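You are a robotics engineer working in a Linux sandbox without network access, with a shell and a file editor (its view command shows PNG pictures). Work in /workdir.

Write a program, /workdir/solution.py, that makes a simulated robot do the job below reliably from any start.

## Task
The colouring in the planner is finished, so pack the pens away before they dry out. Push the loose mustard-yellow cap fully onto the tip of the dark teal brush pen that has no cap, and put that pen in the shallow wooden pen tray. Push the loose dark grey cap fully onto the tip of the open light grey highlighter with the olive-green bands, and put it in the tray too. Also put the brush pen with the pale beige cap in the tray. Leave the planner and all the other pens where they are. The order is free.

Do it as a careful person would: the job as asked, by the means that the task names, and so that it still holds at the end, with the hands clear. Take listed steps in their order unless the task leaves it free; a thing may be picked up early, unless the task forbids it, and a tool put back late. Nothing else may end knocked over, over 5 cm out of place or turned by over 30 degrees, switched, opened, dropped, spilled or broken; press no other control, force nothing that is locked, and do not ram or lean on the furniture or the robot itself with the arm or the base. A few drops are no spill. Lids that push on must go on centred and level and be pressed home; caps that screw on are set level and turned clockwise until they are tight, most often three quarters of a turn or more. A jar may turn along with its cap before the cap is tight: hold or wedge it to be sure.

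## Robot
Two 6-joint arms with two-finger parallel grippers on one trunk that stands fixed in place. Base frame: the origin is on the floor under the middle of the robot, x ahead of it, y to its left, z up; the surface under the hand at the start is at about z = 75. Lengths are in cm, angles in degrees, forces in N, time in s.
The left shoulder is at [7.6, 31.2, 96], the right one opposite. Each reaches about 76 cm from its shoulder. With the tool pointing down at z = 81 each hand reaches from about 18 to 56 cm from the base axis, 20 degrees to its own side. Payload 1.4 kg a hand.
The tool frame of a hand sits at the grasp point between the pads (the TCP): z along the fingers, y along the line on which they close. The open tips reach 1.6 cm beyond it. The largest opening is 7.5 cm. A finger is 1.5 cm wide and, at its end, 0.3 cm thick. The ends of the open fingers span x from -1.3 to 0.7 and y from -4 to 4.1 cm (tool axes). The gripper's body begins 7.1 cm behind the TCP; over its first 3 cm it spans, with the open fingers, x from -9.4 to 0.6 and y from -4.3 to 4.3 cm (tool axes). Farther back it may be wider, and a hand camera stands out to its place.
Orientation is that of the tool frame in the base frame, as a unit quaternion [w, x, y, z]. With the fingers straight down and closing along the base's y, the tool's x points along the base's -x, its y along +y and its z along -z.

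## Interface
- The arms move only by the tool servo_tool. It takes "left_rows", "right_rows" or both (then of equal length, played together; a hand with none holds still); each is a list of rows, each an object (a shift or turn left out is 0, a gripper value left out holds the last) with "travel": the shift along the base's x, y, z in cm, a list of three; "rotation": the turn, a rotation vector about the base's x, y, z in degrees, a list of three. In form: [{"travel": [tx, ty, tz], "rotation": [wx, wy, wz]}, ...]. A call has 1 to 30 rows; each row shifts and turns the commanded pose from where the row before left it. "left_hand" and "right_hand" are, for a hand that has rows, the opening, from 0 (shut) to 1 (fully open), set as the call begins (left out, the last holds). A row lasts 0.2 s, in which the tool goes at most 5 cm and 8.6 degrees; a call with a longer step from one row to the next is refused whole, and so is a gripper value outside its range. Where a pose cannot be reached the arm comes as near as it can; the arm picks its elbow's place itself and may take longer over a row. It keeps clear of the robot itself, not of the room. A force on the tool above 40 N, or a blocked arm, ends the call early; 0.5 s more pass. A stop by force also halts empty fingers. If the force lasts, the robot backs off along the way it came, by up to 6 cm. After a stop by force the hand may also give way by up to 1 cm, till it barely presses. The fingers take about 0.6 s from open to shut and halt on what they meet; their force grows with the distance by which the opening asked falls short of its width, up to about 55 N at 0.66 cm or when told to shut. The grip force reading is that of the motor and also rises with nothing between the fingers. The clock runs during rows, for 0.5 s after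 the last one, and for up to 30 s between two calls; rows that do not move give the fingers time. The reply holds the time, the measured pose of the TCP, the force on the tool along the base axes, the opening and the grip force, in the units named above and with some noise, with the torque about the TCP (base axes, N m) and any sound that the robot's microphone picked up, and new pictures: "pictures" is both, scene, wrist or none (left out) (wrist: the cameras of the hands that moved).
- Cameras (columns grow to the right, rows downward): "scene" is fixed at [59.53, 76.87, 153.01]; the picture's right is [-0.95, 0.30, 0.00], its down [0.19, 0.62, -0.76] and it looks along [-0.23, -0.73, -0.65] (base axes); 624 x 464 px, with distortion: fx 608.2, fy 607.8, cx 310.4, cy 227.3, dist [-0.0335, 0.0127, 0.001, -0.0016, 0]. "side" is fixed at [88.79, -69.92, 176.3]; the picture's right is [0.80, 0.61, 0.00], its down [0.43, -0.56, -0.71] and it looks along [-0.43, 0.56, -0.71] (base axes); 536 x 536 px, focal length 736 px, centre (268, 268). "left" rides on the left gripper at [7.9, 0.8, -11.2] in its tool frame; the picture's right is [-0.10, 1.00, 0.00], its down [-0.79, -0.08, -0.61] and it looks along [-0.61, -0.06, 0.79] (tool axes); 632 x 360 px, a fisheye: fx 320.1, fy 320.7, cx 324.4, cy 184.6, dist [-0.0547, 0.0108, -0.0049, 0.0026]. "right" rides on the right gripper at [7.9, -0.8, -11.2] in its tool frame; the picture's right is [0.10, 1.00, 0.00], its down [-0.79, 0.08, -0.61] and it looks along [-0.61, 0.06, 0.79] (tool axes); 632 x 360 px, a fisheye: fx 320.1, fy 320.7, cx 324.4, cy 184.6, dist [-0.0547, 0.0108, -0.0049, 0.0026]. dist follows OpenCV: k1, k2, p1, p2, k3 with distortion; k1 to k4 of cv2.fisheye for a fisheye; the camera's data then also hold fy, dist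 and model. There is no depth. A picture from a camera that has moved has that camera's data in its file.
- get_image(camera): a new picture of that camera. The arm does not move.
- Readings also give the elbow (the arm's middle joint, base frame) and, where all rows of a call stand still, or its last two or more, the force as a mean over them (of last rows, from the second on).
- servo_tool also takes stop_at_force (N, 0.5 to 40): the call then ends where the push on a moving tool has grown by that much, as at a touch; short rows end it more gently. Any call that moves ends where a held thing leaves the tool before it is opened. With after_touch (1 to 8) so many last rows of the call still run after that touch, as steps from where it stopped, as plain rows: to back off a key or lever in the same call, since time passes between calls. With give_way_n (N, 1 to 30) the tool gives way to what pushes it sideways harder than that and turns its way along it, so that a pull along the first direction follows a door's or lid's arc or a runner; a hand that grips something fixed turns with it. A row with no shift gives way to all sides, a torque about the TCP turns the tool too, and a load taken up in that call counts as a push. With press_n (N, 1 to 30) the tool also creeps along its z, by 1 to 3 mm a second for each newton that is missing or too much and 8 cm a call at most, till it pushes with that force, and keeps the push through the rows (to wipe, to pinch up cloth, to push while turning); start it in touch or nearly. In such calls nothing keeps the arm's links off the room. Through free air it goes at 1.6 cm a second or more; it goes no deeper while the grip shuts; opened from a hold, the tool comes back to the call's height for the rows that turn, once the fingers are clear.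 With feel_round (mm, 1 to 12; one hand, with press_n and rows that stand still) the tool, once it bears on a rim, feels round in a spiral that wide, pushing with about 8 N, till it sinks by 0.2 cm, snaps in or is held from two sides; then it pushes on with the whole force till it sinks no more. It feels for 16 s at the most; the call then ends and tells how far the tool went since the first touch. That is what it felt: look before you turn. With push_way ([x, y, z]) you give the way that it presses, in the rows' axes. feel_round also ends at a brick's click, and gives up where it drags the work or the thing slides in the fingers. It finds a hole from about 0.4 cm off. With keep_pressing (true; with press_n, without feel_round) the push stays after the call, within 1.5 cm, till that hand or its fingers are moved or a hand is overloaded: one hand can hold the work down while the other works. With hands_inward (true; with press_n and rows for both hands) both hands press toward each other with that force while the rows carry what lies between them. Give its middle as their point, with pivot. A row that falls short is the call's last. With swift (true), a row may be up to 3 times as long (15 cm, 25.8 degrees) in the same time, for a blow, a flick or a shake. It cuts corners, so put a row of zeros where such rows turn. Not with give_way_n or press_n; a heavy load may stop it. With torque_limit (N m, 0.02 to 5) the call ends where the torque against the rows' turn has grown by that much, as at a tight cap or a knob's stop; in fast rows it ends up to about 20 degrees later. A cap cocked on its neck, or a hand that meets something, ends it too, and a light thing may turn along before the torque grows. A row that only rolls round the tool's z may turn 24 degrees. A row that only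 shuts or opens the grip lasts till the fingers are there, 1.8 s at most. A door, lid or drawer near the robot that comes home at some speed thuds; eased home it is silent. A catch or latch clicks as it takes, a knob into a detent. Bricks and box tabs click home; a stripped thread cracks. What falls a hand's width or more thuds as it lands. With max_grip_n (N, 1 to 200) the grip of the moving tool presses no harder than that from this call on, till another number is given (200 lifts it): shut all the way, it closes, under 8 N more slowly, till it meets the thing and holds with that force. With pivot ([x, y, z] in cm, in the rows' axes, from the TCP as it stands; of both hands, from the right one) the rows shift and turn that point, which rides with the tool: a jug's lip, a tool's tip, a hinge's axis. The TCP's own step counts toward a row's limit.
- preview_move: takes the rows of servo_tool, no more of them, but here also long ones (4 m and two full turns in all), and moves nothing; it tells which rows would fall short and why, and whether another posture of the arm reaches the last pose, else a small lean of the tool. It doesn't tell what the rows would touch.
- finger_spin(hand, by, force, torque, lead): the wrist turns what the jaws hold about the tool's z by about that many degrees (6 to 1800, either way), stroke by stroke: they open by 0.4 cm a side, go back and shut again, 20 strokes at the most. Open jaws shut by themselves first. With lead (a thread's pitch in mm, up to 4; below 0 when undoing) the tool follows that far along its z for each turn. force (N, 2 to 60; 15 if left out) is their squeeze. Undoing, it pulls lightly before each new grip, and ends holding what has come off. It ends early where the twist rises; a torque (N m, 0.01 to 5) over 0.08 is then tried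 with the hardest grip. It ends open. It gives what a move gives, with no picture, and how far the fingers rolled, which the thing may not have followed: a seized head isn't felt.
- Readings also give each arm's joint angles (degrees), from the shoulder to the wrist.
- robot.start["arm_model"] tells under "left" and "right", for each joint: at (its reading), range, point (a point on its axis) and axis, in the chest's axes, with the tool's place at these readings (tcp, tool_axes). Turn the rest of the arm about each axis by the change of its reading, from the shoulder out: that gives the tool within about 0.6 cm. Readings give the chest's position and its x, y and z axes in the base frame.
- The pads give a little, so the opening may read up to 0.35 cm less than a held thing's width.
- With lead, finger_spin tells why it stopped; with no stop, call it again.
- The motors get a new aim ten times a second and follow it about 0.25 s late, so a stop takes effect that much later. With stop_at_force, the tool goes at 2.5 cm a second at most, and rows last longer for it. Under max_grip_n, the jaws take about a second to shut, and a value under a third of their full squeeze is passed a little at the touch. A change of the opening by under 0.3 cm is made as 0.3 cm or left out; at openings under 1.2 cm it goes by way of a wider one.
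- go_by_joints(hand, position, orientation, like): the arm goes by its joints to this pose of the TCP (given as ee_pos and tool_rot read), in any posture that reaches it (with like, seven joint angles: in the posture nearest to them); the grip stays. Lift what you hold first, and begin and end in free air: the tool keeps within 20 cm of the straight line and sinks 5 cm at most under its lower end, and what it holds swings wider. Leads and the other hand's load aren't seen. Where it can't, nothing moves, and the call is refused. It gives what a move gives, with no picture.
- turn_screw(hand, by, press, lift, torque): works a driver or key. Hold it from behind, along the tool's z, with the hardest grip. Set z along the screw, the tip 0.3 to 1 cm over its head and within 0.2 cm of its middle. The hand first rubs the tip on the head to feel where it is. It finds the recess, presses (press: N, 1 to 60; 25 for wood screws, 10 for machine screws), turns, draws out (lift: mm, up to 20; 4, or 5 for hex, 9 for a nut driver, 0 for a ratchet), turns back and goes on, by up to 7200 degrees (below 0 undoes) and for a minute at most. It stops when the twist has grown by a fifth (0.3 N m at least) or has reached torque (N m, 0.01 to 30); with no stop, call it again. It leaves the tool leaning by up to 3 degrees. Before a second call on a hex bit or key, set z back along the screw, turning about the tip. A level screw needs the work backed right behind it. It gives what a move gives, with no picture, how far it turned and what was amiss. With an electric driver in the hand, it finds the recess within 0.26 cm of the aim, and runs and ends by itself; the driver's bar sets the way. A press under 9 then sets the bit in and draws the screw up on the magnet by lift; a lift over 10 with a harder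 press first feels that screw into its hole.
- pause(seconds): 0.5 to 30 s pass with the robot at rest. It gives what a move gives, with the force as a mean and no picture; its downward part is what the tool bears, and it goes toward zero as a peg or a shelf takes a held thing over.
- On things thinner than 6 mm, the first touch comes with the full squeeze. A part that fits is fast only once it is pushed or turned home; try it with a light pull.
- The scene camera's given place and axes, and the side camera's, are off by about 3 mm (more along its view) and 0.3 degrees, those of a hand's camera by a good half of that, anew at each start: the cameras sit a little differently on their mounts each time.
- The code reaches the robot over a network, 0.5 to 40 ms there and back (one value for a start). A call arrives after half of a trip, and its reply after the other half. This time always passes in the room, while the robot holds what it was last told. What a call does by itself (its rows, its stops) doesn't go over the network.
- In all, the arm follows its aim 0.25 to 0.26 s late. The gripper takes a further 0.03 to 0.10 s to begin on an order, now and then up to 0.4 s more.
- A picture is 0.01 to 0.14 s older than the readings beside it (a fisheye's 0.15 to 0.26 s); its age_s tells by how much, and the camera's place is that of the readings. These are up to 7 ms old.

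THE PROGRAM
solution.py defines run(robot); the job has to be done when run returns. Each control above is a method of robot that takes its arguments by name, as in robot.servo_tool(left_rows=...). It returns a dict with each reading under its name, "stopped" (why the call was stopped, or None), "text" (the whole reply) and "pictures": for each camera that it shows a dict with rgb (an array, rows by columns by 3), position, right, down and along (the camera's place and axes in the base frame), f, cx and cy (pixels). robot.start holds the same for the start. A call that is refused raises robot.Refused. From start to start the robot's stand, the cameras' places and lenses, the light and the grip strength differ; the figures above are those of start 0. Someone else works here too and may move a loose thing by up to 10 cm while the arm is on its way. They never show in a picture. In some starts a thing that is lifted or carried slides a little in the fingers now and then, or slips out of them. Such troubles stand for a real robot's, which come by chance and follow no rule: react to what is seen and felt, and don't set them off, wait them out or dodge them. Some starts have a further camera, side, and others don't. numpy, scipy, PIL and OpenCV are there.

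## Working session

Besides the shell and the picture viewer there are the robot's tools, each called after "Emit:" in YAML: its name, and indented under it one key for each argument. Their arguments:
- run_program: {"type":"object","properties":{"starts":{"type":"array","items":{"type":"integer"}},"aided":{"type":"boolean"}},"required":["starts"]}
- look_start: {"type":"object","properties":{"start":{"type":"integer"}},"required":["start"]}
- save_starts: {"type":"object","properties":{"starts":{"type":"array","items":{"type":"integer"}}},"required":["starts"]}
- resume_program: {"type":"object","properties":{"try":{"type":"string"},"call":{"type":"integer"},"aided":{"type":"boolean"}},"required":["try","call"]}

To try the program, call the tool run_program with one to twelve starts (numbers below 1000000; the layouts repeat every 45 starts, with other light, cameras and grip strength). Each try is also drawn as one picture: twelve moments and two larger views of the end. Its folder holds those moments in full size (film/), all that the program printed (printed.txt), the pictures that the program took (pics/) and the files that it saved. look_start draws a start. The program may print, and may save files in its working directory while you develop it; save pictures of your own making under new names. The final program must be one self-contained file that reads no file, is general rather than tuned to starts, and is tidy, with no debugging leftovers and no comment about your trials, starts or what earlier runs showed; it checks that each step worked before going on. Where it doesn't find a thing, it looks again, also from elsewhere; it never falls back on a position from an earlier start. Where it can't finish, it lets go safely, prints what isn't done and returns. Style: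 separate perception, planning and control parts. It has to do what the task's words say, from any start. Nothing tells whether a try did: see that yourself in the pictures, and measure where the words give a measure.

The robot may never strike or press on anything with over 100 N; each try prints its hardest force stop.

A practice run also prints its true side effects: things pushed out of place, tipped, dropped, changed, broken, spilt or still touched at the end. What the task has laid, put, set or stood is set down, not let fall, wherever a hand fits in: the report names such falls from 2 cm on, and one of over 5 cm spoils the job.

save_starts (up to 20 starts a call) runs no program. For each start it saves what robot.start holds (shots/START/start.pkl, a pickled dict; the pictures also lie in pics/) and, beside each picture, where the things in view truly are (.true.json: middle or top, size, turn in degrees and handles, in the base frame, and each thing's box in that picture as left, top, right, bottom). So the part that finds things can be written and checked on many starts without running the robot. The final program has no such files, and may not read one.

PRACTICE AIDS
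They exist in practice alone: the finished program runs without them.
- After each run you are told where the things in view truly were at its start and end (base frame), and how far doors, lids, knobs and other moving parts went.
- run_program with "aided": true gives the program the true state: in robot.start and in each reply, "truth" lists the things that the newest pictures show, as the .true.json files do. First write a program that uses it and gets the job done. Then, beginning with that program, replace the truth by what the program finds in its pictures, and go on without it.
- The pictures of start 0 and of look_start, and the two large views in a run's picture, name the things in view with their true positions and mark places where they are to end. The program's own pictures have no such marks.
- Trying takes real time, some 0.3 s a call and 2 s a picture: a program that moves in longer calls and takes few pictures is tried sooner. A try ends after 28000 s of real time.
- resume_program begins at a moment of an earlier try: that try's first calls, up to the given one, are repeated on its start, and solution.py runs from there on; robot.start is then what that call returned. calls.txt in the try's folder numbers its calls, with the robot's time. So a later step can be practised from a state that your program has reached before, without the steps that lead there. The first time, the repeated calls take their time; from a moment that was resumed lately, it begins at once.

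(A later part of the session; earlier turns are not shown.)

```bash
cd /workdir; wc -l src/*.py; cat src/a_geometry.py; cat src/b_camera.py
```

```text
  356 src/a_geometry.py
  212 src/b_camera.py
  403 src/c_things.py
  284 src/d_planning.py
  151 src/e_control.py
  314 src/f_job.py
 1720 total
"""Cap the open brush pen and the highlighter, and pack them and the beige-capped pen into the tray.

Lengths are in cm, angles in degrees, forces in N.  The parts, in order:
geometry and models, perception, planning, control, and the job itself.
"""

from dataclasses import dataclass

import cv2
import numpy as np
from scipy import ndimage
from scipy.spatial.transform import Rotation

# ======================================================================
# Geometry and models
# ======================================================================

TABLE_Z = 75.0
UP = np.array([0.0, 0.0, 1.0])
DOWN = np.array([1e-4, 0.0, -1.0])  # a hair off plumb, so that it has a heading


def norm(v):
    return np.linalg.norm(v, axis=-1)


def unit(v):
    v = np.asarray(v, float)
    return v / norm(v)[..., None]


def dot(a, b):
    return (a * b).sum(-1)


def apply(matrix, v):
    return (matrix @ np.asarray(v, float)[..., None])[..., 0]


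def angle_between(a, b):
    return np.degrees(np.arccos(np.clip(dot(unit(a), unit(b)), -1, 1)))


def turn_about(axis, degrees):
    """Rotation matrices about one axis, for any array of angles."""
    cross = np.cross(np.eye(3), axis)
    a = np.radians(degrees)[..., None, None]
    return np.eye(3) + np.sin(a) * cross + (1 - np.cos(a)) * (cross @ cross)


def turn(vector):
    return Rotation.from_rotvec(vector, degrees=True).as_matrix()


def turn_vector(matrix):
    return Rotation.from_matrix(matrix).as_rotvec(degrees=True)


def direction(heading, rise=0.0):
    h, r = np.broadcast_arrays(np.radians(heading), np.radians(rise))
    return np.stack([np.cos(h) * np.cos(r), np.sin(h) * np.cos(r), np.sin(r)], -1)


def heading_of(v):
    return np.degrees(np.arctan2(v[..., 1], v[..., 0]))


def hand_axes(way, roll=0.0, lean=0.0):
    """Tool axes with the camera toward `way` and the fingers down, then rolled
    about that way and leant away from the camera's side."""
    way = unit(way)
    across = unit(np.cross(way, UP))
    upright = np.stack([way, across, np.cross(way, across)], -1)
    return upright @ turn_about([1, 0, 0], roll) @ turn_about([0, 1, 0], lean)


def grid(*axes):
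    """All combinations of the given values, as flat arrays."""
    return [a.ravel() for a in np.meshgrid(*[np.asarray(a, float) for a in axes], indexing="ij")]


class Kinematics:
    """One arm's chain.  `error` holds what calibration finds: six joint offsets,
    a shift and a tilt of the arm's foot, and a shift of the lens on the hand."""

    READINGS = [0, 1, 3, 4, 5, 6]
    STIFFNESS = np.array([80.0, 80.0, 80.0, 10.0, 10.0, 10.0])  # N m / rad

    def __init__(self, start, side):
        model = start["arm_model"][side]
        chest, origin = np.array(start["chest axes"]).T, np.array(start["chest position"])
        self.side = side
        self.error = np.zeros(14)
        self.rest = np.array(model["at"])[self.READINGS]
        self.points = np.array(model["point"])[self.READINGS] @ chest.T + origin
        self.axes = unit(np.array(model["axis"])[self.READINGS] @ chest.T)
        self.tcp = chest @ np.array(model["tcp"]) + origin
        self.tool = Rotation.from_matrix(chest @ np.array(model["tool_axes"]).T).as_matrix()

        tcp, tool, joints, axes = self.chain(np.array([0.0, 0.0, 90.0, 90.0, 90.0, 0.0]))
        upper, fore = joints[2] - joints[1], joints[3] - joints[2]
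        self.foot = np.array([joints[0, 0], joints[0, 1], joints[1, 2]])
        self.shoulder = joints[1, 0] - joints[0, 0]
        self.lengths = np.hypot(upper[0], upper[2]), np.hypot(fore[0], fore[2]), joints[3, 2] - joints[4, 2]
        self.straight = np.degrees(np.arctan2(fore[2], fore[0]))
        self.wrist = tool.T @ (np.array([joints[5, 0], joints[5, 1], joints[4, 2]]) - tcp)
        self.signs = np.sign([axes[0, 2], axes[4, 0], axes[5, 2]])
        self.low, self.high = np.array(model["range"], float)[self.READINGS].T
        self.low[2], self.high[2] = self.straight + 15, 160
        self.low[4], self.high[4] = self.low[4] + 15, self.high[4] - 15

    def chain(self, q):
        """TCP, tool axes, joint points and joint axes, as the motors read them."""
        axes_now, shift = np.broadcast_to(np.eye(3), q.shape[:-1] + (3, 3)), 0.0
        points, axes = [], []
        for i, (point, axis) in enumerate(zip(self.points, self.axes)):
            points.append(axes_now @ point + shift)
            axes.append(axes_now @ axis)
            axes_now = axes_now @ turn_about(axis, q[..., i] - self.rest[i])
            shift = points[-1] - axes_now @ point
        return axes_now @ self.tcp + shift, axes_now @ self.tool, np.stack(points, -2), np.stack(axes, -2)

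    def read_joints(self, tcp, tool):
        """Joint angles for a pose as the motors read it."""
        upper, fore, link = self.lengths
        wrist = tcp + tool @ self.wrist - self.foot
        azimuth = heading_of(wrist)
        out, across = direction(azimuth), direction(azimuth + 90)
        x, z = tool[..., 0], tool[..., 2]
        sway = np.arcsin(np.clip(dot(z, across), -1, 1))
        pitch = np.arctan2(dot(z, out), z[..., 2]) % (2 * np.pi)
        home = np.cos(pitch)[..., None] * out - np.sin(pitch)[..., None] * UP
        spin = np.arctan2(-dot(np.cross(home, x), z), dot(home, x))
        reach = norm(wrist[..., :2]) - link * np.sin(pitch) - self.shoulder
        height = wrist[..., 2] - link * np.cos(pitch)
        bend = np.arccos(np.clip((reach**2 + height**2 - upper**2 - fore**2) / (2 * upper * fore), -1, 1))
        lift = np.degrees(np.arctan2(reach, height) - np.arctan2(fore * np.sin(bend), upper + fore * np.cos(bend)))
        elbow = np.degrees(bend) + self.straight
        return np.stack([self.signs[0] * azimuth, lift, elbow, np.degrees(pitch) - lift - elbow,
                         90 + self.signs[1] * np.degrees(sway), self.signs[2] * np.degrees(spin)], -1)

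    def sag(self, q):
        """How far the elbow and the wrist yield to the arm's own weight."""
        fore, pitch = np.radians(q[..., 1] + q[..., 2] - self.straight), np.radians(q[..., 1:4].sum(-1))
        none = np.zeros_like(fore)
        return np.stack([none, none, 0.7 * np.sin(fore), 0.85 * np.sin(pitch),
                         -0.55 * np.cos(np.radians(q[..., 4])) * np.cos(pitch), none], -1)

    def pose(self, q, error=None):
        """True TCP and tool axes at these joint readings."""
        error = self.error if error is None else error
        tcp, tool, _, _ = self.chain(q + error[:6] + self.sag(q))
        tilt = turn([error[9], error[10], 0.0])
        return self.foot + error[6:9] + (tcp - self.foot) @ tilt.T, tilt @ tool

    def joints(self, tcp, tool):
        """Joint readings that truly put the tool there."""
        tilt = turn([self.error[9], self.error[10], 0.0])
        tcp = self.foot + (np.asarray(tcp, float) - self.foot - self.error[6:9]) @ tilt
        q = self.read_joints(tcp, tilt.T @ tool) - self.error[:6]
        return q - self.sag(q - self.sag(q))

    def margin(self, q):
        """Degrees left to the nearest joint limit or stretched posture; below 0 out of reach."""
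        bent = np.minimum(q[..., 2], q[..., 2] + self.error[2]) - self.low[2]
        return np.minimum(np.minimum(q - self.low, self.high - q).min(-1), bent)

    def strain(self, q, force, at):
        """How far beyond q the soft joints must be aimed to exert this force at that point."""
        _, _, points, axes = self.chain(q)
        torque = dot(np.cross(axes, (at[..., None, :] - points) / 100), force[..., None, :])
        return np.degrees(torque / self.STIFFNESS)

    def body(self, q):
        """Centres of the balls (radii: BODY_RADII) that enclose the hand and the outer arm."""
        tcp, tool = self.pose(q)
        _, _, points, axes = self.chain(q + self.error[:6])
        points = points + self.error[6:9]
        hand = tcp[..., None, :] + HAND_BALLS[:, :3] @ np.swapaxes(tool, -1, -2)
        motor = hand[..., -1, :] + 6.0 * self.signs[1] * axes[..., 4, :]
        forearm = [points[..., 3, :] + share * (points[..., 2, :] - points[..., 3, :]) for share in np.linspace(0, 1, 5)]
        return np.concatenate([hand, np.stack([motor] + forearm, -2)], -2)


# Balls round the hand in tool axes (x, y, z, radius): fingers, palm, camera, wrist.
HAND_BALLS = np.array([
    [0.0, 0, 0.7, 0.9], [-0.9, 0, -1.6, 1.9], [-1.7, 0, -4.6, 3.1],
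    [-1.5, 2.5, -8.2, 2.8], [-1.5, -2.5, -8.2, 2.8], [-7.3, 2.5, -8.2, 2.8], [-7.3, -2.5, -8.2, 2.8],
    [9.4, 0, -12.2, 2.4], [4.0, 0, -13.3, 1.6], [-4.4, 0, -12.5, 3.4], [-4.4, 0, -16.6, 3.4]])
FINGER_BALLS = 3
BODY_RADII = np.r_[HAND_BALLS[:, 3], 4.0, 4.8, 4.0, 4.0, 4.0, 5.0]
PLATFORM = np.array([[-10.0, -43.3, 79.8], [16.4, 43.3, 85.9]])


@dataclass(eq=False)
class Kind:
    """How a pen or cap looks, by the distance back from its front (the tip, the mouth, or a capped pen's cap).

    grip:    where the pads hold it best
    outline: (from, to, radius at each, +1 where it is bluer than wood, -1 where yellower)
    steps:   (place, radius, sign of the change in blueness going back, whether it is an end)
    colours: (from, to, colour)
    darkness: how much being darker than wood counts as being bluer
    """

    name: str
    length: float
    radius: float
    grip: float
    outline: tuple
    steps: tuple
    colours: tuple
    darkness: float = 0.0

    def under(self, cap, depth, name):
        """This pen with the cap pushed `depth` onto it."""
        shift = cap.length - depth
        outline = [(cap.length - b, cap.length - a, rb, ra, sign) for a, b, ra, rb, sign in cap.outline]
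        outline += [(a + shift, b + shift, *rest) for a, b, *rest in self.outline if a > depth]
        steps = [(cap.length - s, r, -sign, end) for s, r, sign, end in cap.steps if s > 0]
        steps += [(s + shift, *rest) for s, *rest in self.steps if s > depth + 0.4]
        colours = [(a + shift, b + shift, colour) for a, b, colour in self.colours if a > depth]
        colours += [(cap.length - b, cap.length - a, colour) for a, b, colour in cap.colours if a > 0]
        return Kind(name, self.length + shift, self.radius, self.grip + shift, tuple(outline), tuple(steps),
                    tuple(colours), cap.darkness / 2)


BRUSH_PEN = Kind(
    "open brush pen", 17.9, 0.5, 5.2,
    ((1.15, 2.2, 0.23, 0.41, 1), (2.3, 3.7, 0.42, 0.42, 1), (3.95, 14.4, 0.5, 0.5, 1), (14.5, 17.6, 0.5, 0.42, 1)),
    ((0.95, 0.2, 1, False), (17.9, 0.42, -1, True)),
    ((7.0, 11.0, "teal"), (15.0, 17.4, "teal"), (1.9, 3.6, "teal"), (-1.6, -0.4, "wood"), (-0.2, 0.5, "warm"),
     (18.6, 19.0, "warm")))
MUSTARD_CAP = Kind(
    "mustard cap", 4.8, 0.61, 4.0,
    ((0.2, 1.5, 0.65, 0.65, 1), (1.95, 4.55, 0.65, 0.63, -1)),
    ((0.0, 0.62, 1, True), (1.7, 0.62, -1, False), (4.8, 0.6, 1, True)),
    ((0.45, 1.25, "teal"), (2.3, 4.3, "mustard"), (-1.5, -0.7, "warm"), (5.5, 6.0, "warm")))
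BEIGE_CAP = Kind(
    "beige cap", 4.8, 0.61, 4.0, MUSTARD_CAP.outline[:1], MUSTARD_CAP.steps[:2],
    ((0.45, 1.25, "teal"), (2.4, 4.2, "beige")))
HIGHLIGHTER = Kind(
    "open highlighter", 12.4, 0.55, 5.0,
    ((0.75, 1.55, 0.3, 0.43, 1), (1.65, 2.3, 0.45, 0.45, 1), (5.3, 11.9, 0.55, 0.55, 1)),
    ((0.5, 0.25, 1, False), (2.7, 0.55, -1, False), (3.22, 0.55, 1, False), (3.63, 0.55, -1, False),
     (4.15, 0.55, 1, False), (4.56, 0.55, -1, False), (5.08, 0.55, 1, False), (12.4, 0.3, -1, True)),
    ((5.5, 11.8, "light"), (2.8, 5.0, "banded"), (1.1, 2.3, "light"), (-1.3, -0.4, "warm"), (13.1, 13.6, "warm")))
GREY_CAP = Kind(
    "grey cap", 3.6, 0.55, 2.75,
    ((0.2, 2.45, 0.55, 0.55, 1), (3.2, 3.45, 0.55, 0.55, 1)),
    ((0.0, 0.55, 1, True), (3.6, 0.5, -1, True)),
    ((0.5, 3.2, "dark"), (-1.6, -0.9, "warm"), (4.5, 5.2, "warm")), 0.45)


class Pair:
    """An open pen, its cap, how deep the tip goes in, and the two as one."""

    def __init__(self, pen, cap, depth, name):
        self.pen, self.cap, self.depth = pen, cap, depth
        self.capped = pen.under(cap, depth, name)


PAIRS = (Pair(HIGHLIGHTER, GREY_CAP, 2.4, "capped highlighter"), Pair(BRUSH_PEN, MUSTARD_CAP, 3.8, "capped brush pen"))
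BEIGE_PEN = BRUSH_PEN.under(BEIGE_CAP, 3.8, "beige-capped pen")


@dataclass
class Rod:
    """A pen or cap in place: its front, and the way that the front points.  Both may be arrays of places."""

    kind: Kind
    front: np.ndarray
    way: np.ndarray

    def at(self, back):
        return self.front - np.asarray(back, float)[..., None] * self.way

    def along(self, back):
        return self.front[..., None, :] - np.asarray(back, float)[:, None] * self.way[..., None, :]

    def spine(self, count=7):
        return self.along(np.linspace(0, self.kind.length, count))

    @property
    def middle(self):
        return self.at(self.kind.length / 2)

    @property
    def standing(self):
        return np.all(self.way[..., 2] < -0.9)

    @property
    def as_array(self):
        return Rod(self.kind, self.front[None], self.way[None])

    @property
    def pad_place(self):
        """For a rod in tool axes: how far behind its front the pads hold it."""
        return (self.front - UP) @ self.way

    @property
    def centred(self):
        """For a rod in tool axes: its place once the pads have closed on it."""
        way = unit(self.way * [1, 0, 1])
        return Rod(self.kind, self.at(self.pad_place) * [1, 0, 1] + self.pad_place * way, way)

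    def pick(self, index):
        return Rod(self.kind, self.front[index], self.way[index])

    def distance(self, points):
        """The level distance from the rod's surface to each point."""
        offset, run = (points - self.front)[..., :2], -self.kind.length * self.way[:2]
        share = np.clip(offset @ run / (run @ run + 1e-9), 0, 1)
        return norm(offset - share[..., None] * run) - self.kind.radius

    def in_hand(self, tcp, tool):
        return Rod(self.kind, (self.front - tcp) @ tool, self.way @ tool)

    def carried(self, tcp, tool):
        return Rod(self.kind, tcp + apply(tool, self.front), apply(tool, self.way))


@dataclass
class Tray:
    """The pen tray: its middle on the table, the heading along which pens lie in it,
    and how far to the left of its middle the row of pens begins that lay in it already."""

    middle: np.ndarray
    heading: float
    edge: float = 0.0

    INNER = np.array([9.9, 12.0])
    WALL = 0.5
    FLOOR_Z = TABLE_Z + 0.5
    RIM_Z = TABLE_Z + 1.6

    @property
    def axes(self):
        return direction([self.heading, self.heading + 90])

    @property
    def frame(self):
        return np.r_[self.middle, TABLE_Z], turn_about(UP, np.float64(self.heading))

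    def local(self, points):
        return (points[..., :2] - self.middle) @ self.axes[:, :2].T

    def point(self, along, across, z):
        return np.r_[self.middle, z] + np.stack(np.broadcast_arrays(along, across), -1) @ self.axes

    def inside(self, points):
        """How far within the walls the points are; below 0 outside."""
        return (self.INNER - np.abs(self.local(points))).min(-1)

    def taken(self, points):
        return (self.inside(points) > -self.WALL) & (self.local(points)[..., 1] > self.edge - 0.3)


# ======================================================================
# Perception: pictures and calibration
# ======================================================================

FINGER_HULLS = (
    np.array([[0.75, 0, 1.6], [-0.7, 0, 1.6], [0.75, 0.25, 1.5], [0.8, 0.65, -1.4], [-2.8, 0, -1.4], [0.8, 0, -1.4]]),
    np.array([[0.8, 0, -1.4], [0.8, 0.65, -1.4], [-2.8, 0, -1.4], [1.0, 2.3, -5.4], [0.9, 2.4, -7.1], [-5.5, 0, -7.1],
              [0.9, 0, -7.1]]),
)
PALM_HULL = np.array([[x, y, z] for x, z in ((0.8, -6.3), (0.8, -10.0)) for y in np.linspace(-4.6, 4.6, 7)])


class View:
    """A hand camera's picture, placed by the calibrated arm.  `tints` holds each pixel's blueness, greenness
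    and lightness as logarithms relative to the table's wood; `clear` marks the pixels that show no robot."""

    def __init__(self, picture, kin, q, opening):
        self.rgb, self.kin, self.q, self.opening = picture["rgb"], kin, q, opening
        self.lens = np.array([[picture["f"], 0, picture["cx"]], [0, picture.get("fy", picture["f"]), picture["cy"]],
                              [0, 0, 1.0]])
        self.dist = np.array(picture["dist"], float)
        tcp, tool, _, _ = kin.chain(q)
        axes = Rotation.from_matrix(np.array([picture["right"], picture["down"], picture["along"]]).T).as_matrix()
        self.mount = tool.T @ (np.array(picture["position"]) - tcp), tool.T @ axes
        self.place()
        rows, columns = np.indices(self.rgb.shape[:2])
        self.clear = (np.hypot(columns - picture["cx"], rows - picture["cy"]) < 0.97 * picture["f"]).astype(np.uint8)
        self.hide_fingers(self.tcp, self.tool, opening, 4)
        self.hide(self.tcp + PALM_HULL @ self.tool.T, 8)

        level = np.log(cv2.GaussianBlur(self.rgb.astype(np.float32), (0, 0), 0.7) + 12)
        tints = np.dstack([level[..., 2] - level[..., 0], level[..., 1] - level[..., 0], level[..., 1]])
        shown = tints[self.clear > 0]
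        self.tints = tints - np.median(shown[shown[:, 0] < np.percentile(shown[:, 0], 15) + 0.2], 0)

    def pose_with(self, error):
        tcp, tool = self.kin.pose(self.q, error)
        return tcp + tool @ (self.mount[0] + error[11:14]), tool @ self.mount[1]

    def place(self):
        self.tcp, self.tool = self.kin.pose(self.q)
        self.eye, self.axes = self.pose_with(self.kin.error)

    def hide(self, points, margin):
        """Mark the outline of these points as showing nothing of the table."""
        hull = cv2.convexHull(np.round(self.project(points)).astype(np.int32))
        cv2.fillConvexPoly(self.clear, hull, 0)
        cv2.polylines(self.clear, [hull], True, 0, 2 * margin)

    def hide_fingers(self, tcp, tool, opening, margin):
        for sign in (-1, 1):
            for hull in FINGER_HULLS:
                self.hide(tcp + ((hull + [0, opening / 2, 0]) * [1, sign, 1]) @ tool.T, margin)

    def hide_balls(self, centres, radii):
        ring = direction(np.arange(0, 360, 30))
        for centre, radius in zip(centres, radii):
            if angle_between(centre - self.eye, self.axes[:, 2]) < 75:
                self.hide(centre + radius * ring @ hand_axes(centre - self.eye)[:, [1, 2, 0]].T, 1)

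    def project(self, points):
        local = (points - self.eye) @ self.axes
        radius = np.hypot(local[..., 0], local[..., 1]) + 1e-9
        angle = np.minimum(np.arctan2(radius, local[..., 2]), 1.5)
        scale = angle * np.polyval(np.r_[self.dist[::-1], 1], angle * angle) / radius
        return local[..., :2] * scale[..., None] * np.diag(self.lens)[:2] + self.lens[:2, 2]

    def sample(self, image, pixels):
        """Values of a picture-sized array at any array of pixel places."""
        count = pixels.size // 2
        places = np.resize(pixels.astype(np.float32), (count // 1024 + 1, 1024, 2))
        values = cv2.remap(image, places, None, cv2.INTER_LINEAR)
        return values.reshape((-1,) + image.shape[2:])[:count].reshape(pixels.shape[:-1] + image.shape[2:])

    def sees(self, pixels):
        return self.sample(self.clear * np.uint8(255), pixels) == 255

    def coarseness(self, points):
        """Roughly the cm that a pixel spans on a level surface at these points."""
        ray = points - self.eye
        return norm(ray) / self.lens[0, 0] * np.sqrt(norm(ray) / np.abs(ray[..., 2]))


class Plan:
    """A raster over the table: rows run along x, columns along y."""

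    def __init__(self, step, low=(12.0, -52.0), high=(80.0, 52.0)):
        self.step, self.low = step, np.array(low)
        self.xy = np.stack(np.meshgrid(*[np.arange(a, b, step) for a, b in zip(low, high)], indexing="ij"), -1)
        self.shape = self.xy.shape[:2]

    def points(self, z):
        return np.dstack([self.xy, np.full(self.shape, z)])

    def lookup(self, raster, points):
        cell = np.clip(np.round((points[..., :2] - self.low) / self.step).astype(int), 0, np.array(self.shape) - 1)
        return raster[cell[..., 0], cell[..., 1]]


PATCH = 14


def grain(view, plan):
    """The view laid onto the table with only its fine texture left, and how coarse it is at each whole patch."""
    points = plan.points(TABLE_Z)
    pixels = view.project(points)
    grey = view.sample(cv2.GaussianBlur(np.log(view.rgb.mean(2, dtype=np.float32) + 10), (0, 0), 0.7), pixels)
    texture = cv2.GaussianBlur(grey, (0, 0), 0.9) - cv2.GaussianBlur(grey, (0, 0), 5)
    whole = cv2.erode(view.sees(pixels).astype(np.uint8), np.ones((2 * PATCH + 5,) * 2)) > 0
    return texture, np.where(whole, view.coarseness(points), np.inf)


def match_patch(patch, texture, cell, reach):
    """Shift in cells at which the patch recurs near `cell`, and how sharply, or None."""
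    span = PATCH + reach
    score = cv2.matchTemplate(texture[cell[0] - span:cell[0] + span + 1, cell[1] - span:cell[1] + span + 1], patch,
                              cv2.TM_CCOEFF_NORMED)
    i, j = np.unravel_index(score.argmax(), score.shape)
    if score[i, j] < 0.55 or min(i, j) == 0 or max(i, j) == 2 * reach:
        return None
    s = score[i - 1:i + 2, j - 1:j + 2].astype(float)
    mixed = (s[2, 0] + s[0, 2] - s[2, 2] - s[0, 0]) / 4
    bend = np.array([[2 * s[1, 1] - s[0, 1] - s[2, 1], mixed], [mixed, 2 * s[1, 1] - s[1, 0] - s[1, 2]]])
    if np.linalg.eigvalsh(bend)[0] < 1e-3:
        return None
    fine = np.linalg.solve(bend, [(s[2, 1] - s[0, 1]) / 2, (s[1, 2] - s[1, 0]) / 2])
    return np.array([i, j]) - reach + np.clip(fine, -1, 1), bend


def match_views(views, step, reach):
    """Places on the table that two views share: both views' numbers and rays, and a weight for their gap."""
    plan = Plan(step)
    textures, coarse = zip(*[grain(view, plan) for view in views])
    coarse, span, matches = np.array(coarse), PATCH + reach, []
    for cell in np.transpose(grid(*[np.arange(span, n - span, 2.1 / step) for n in plan.shape])).astype(int):
        here = coarse[:, cell[0], cell[1]]
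        first, *others = np.argsort(here)[:6]
        patch = textures[first][cell[0] - PATCH:cell[0] + PATCH + 1, cell[1] - PATCH:cell[1] + PATCH + 1]
        point = np.r_[plan.xy[cell[0], cell[1]], TABLE_Z]
        for other in others:
            found = match_patch(patch, textures[other], cell, reach) if here[other] < 0.22 else None
            if found is None:
                continue
            pair = (views[first], point), (views[other], point + np.r_[found[0] * step, 0])
            rays = [unit(at - view.eye) for view, at in pair]
            parallax = (rays[0] / rays[0][2] - rays[1] / rays[1][2])[:2]
            height = 0.03 if patch.std() < 0.035 else 1.0
            spread = (step / 3) ** 2 * (0.04 * np.linalg.inv(found[1]) + np.eye(2))
            weight = np.linalg.cholesky(np.linalg.inv(spread + height**2 * np.outer(parallax, parallax))).T
            matches.append(([first, other], [ray @ view.axes for ray, (view, _) in zip(rays, pair)], weight))
    return [np.array(column) for column in zip(*matches)]


ERROR_SPREAD = np.array([1.5, 1.5, 1.5, 3, 3, 3.5, 2, 2, 1.5, 0.4, 0.8, 0.15, 0.1, 0.15])
PLAY_SPREAD = np.array([0.12, 0.12, 0.15, 0.07, 0.1, 0.06])


def adjust(views, step, reach, tolerance):
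    """Refit the arms' errors, and a little play for each view, so that the views agree about the table.
    Gives the number of places on which they do."""
    matches = match_views(views, step, reach)
    if not matches:
        return 0
    numbers, rays, weights = matches
    kins = list(dict.fromkeys(view.kin for view in views))
    spread = np.r_[np.tile(ERROR_SPREAD, len(kins)), np.tile(PLAY_SPREAD, len(views))]
    state = np.r_[np.concatenate([kin.error for kin in kins]), np.zeros(6 * len(views))]
    size = len(ERROR_SPREAD)
    for _ in range(8):
        change = np.zeros((len(views), 6, len(state)))
        for n, view in enumerate(views):
            own, play = kins.index(view.kin) * size, len(kins) * size + 6 * n
            view.kin.error = state[own:own + size].copy()
            view.place()
            for k, nudge in enumerate(0.01 * np.eye(size)):
                eye, axes = view.pose_with(view.kin.error + nudge)
                change[n, :, own + k] = np.r_[turn_vector(axes @ view.axes.T), eye - view.eye] / 0.01
            change[n, :, play:play + 6] = np.eye(6)
            view.axes, view.eye = turn(state[play:play + 3]) @ view.axes, view.eye + state[play + 3:play + 6]
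        eyes = np.array([view.eye for view in views])[numbers]
        ways = apply(np.array([view.axes for view in views])[numbers], rays)
        ways *= ((TABLE_Z - eyes[..., 2]) / ways[..., 2])[..., None]
        gaps = apply(weights, ((eyes + ways)[:, 0] - (eyes + ways)[:, 1])[:, :2])
        flatten = (np.eye(3) - (ways / ways[..., 2:])[..., None] * UP)[..., :2, :]
        swing = np.radians(np.cross(ways[..., None, :], np.eye(3)))
        slopes = weights[:, None] @ np.concatenate([flatten @ swing, flatten], -1)
        trust = 0.5 / np.hypot(1, norm(gaps) / tolerance)
        slope = (slopes[:, 0] @ change[numbers[:, 0]] - slopes[:, 1] @ change[numbers[:, 1]]) * trust[:, None, None]
        slope = slope.reshape(-1, len(state))
        state -= np.linalg.solve(slope.T @ slope + np.diag(spread**-2),
                                 slope.T @ (gaps * trust[:, None]).ravel() + state / spread**2)
    return int((norm(gaps) < 1.5).sum())


def calibrate(views):
    """Find both arms' errors from views of the table; each arm's first three must be alike in attitude."""
    kins = list(dict.fromkeys(view.kin for view in views))
    for kin in kins:
        adjust([view for view in views if view.kin is kin][:3], 0.25, 10, 4)
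    for view in views:
        view.place()
    adjust(views, 0.25, 14, 3)
    adjust(views, 0.15, 6, 1.5)
    agreed = adjust(views, 0.15, 3, 1)
    drift = np.mean([view.tcp - view.kin.chain(view.q)[0] for view in views], 0) * [1, 1, 0]
    for kin in kins:
        kin.error[6:9] -= drift
    for view in views:
        view.tcp, view.eye = view.tcp - drift, view.eye - drift
    return agreed
```

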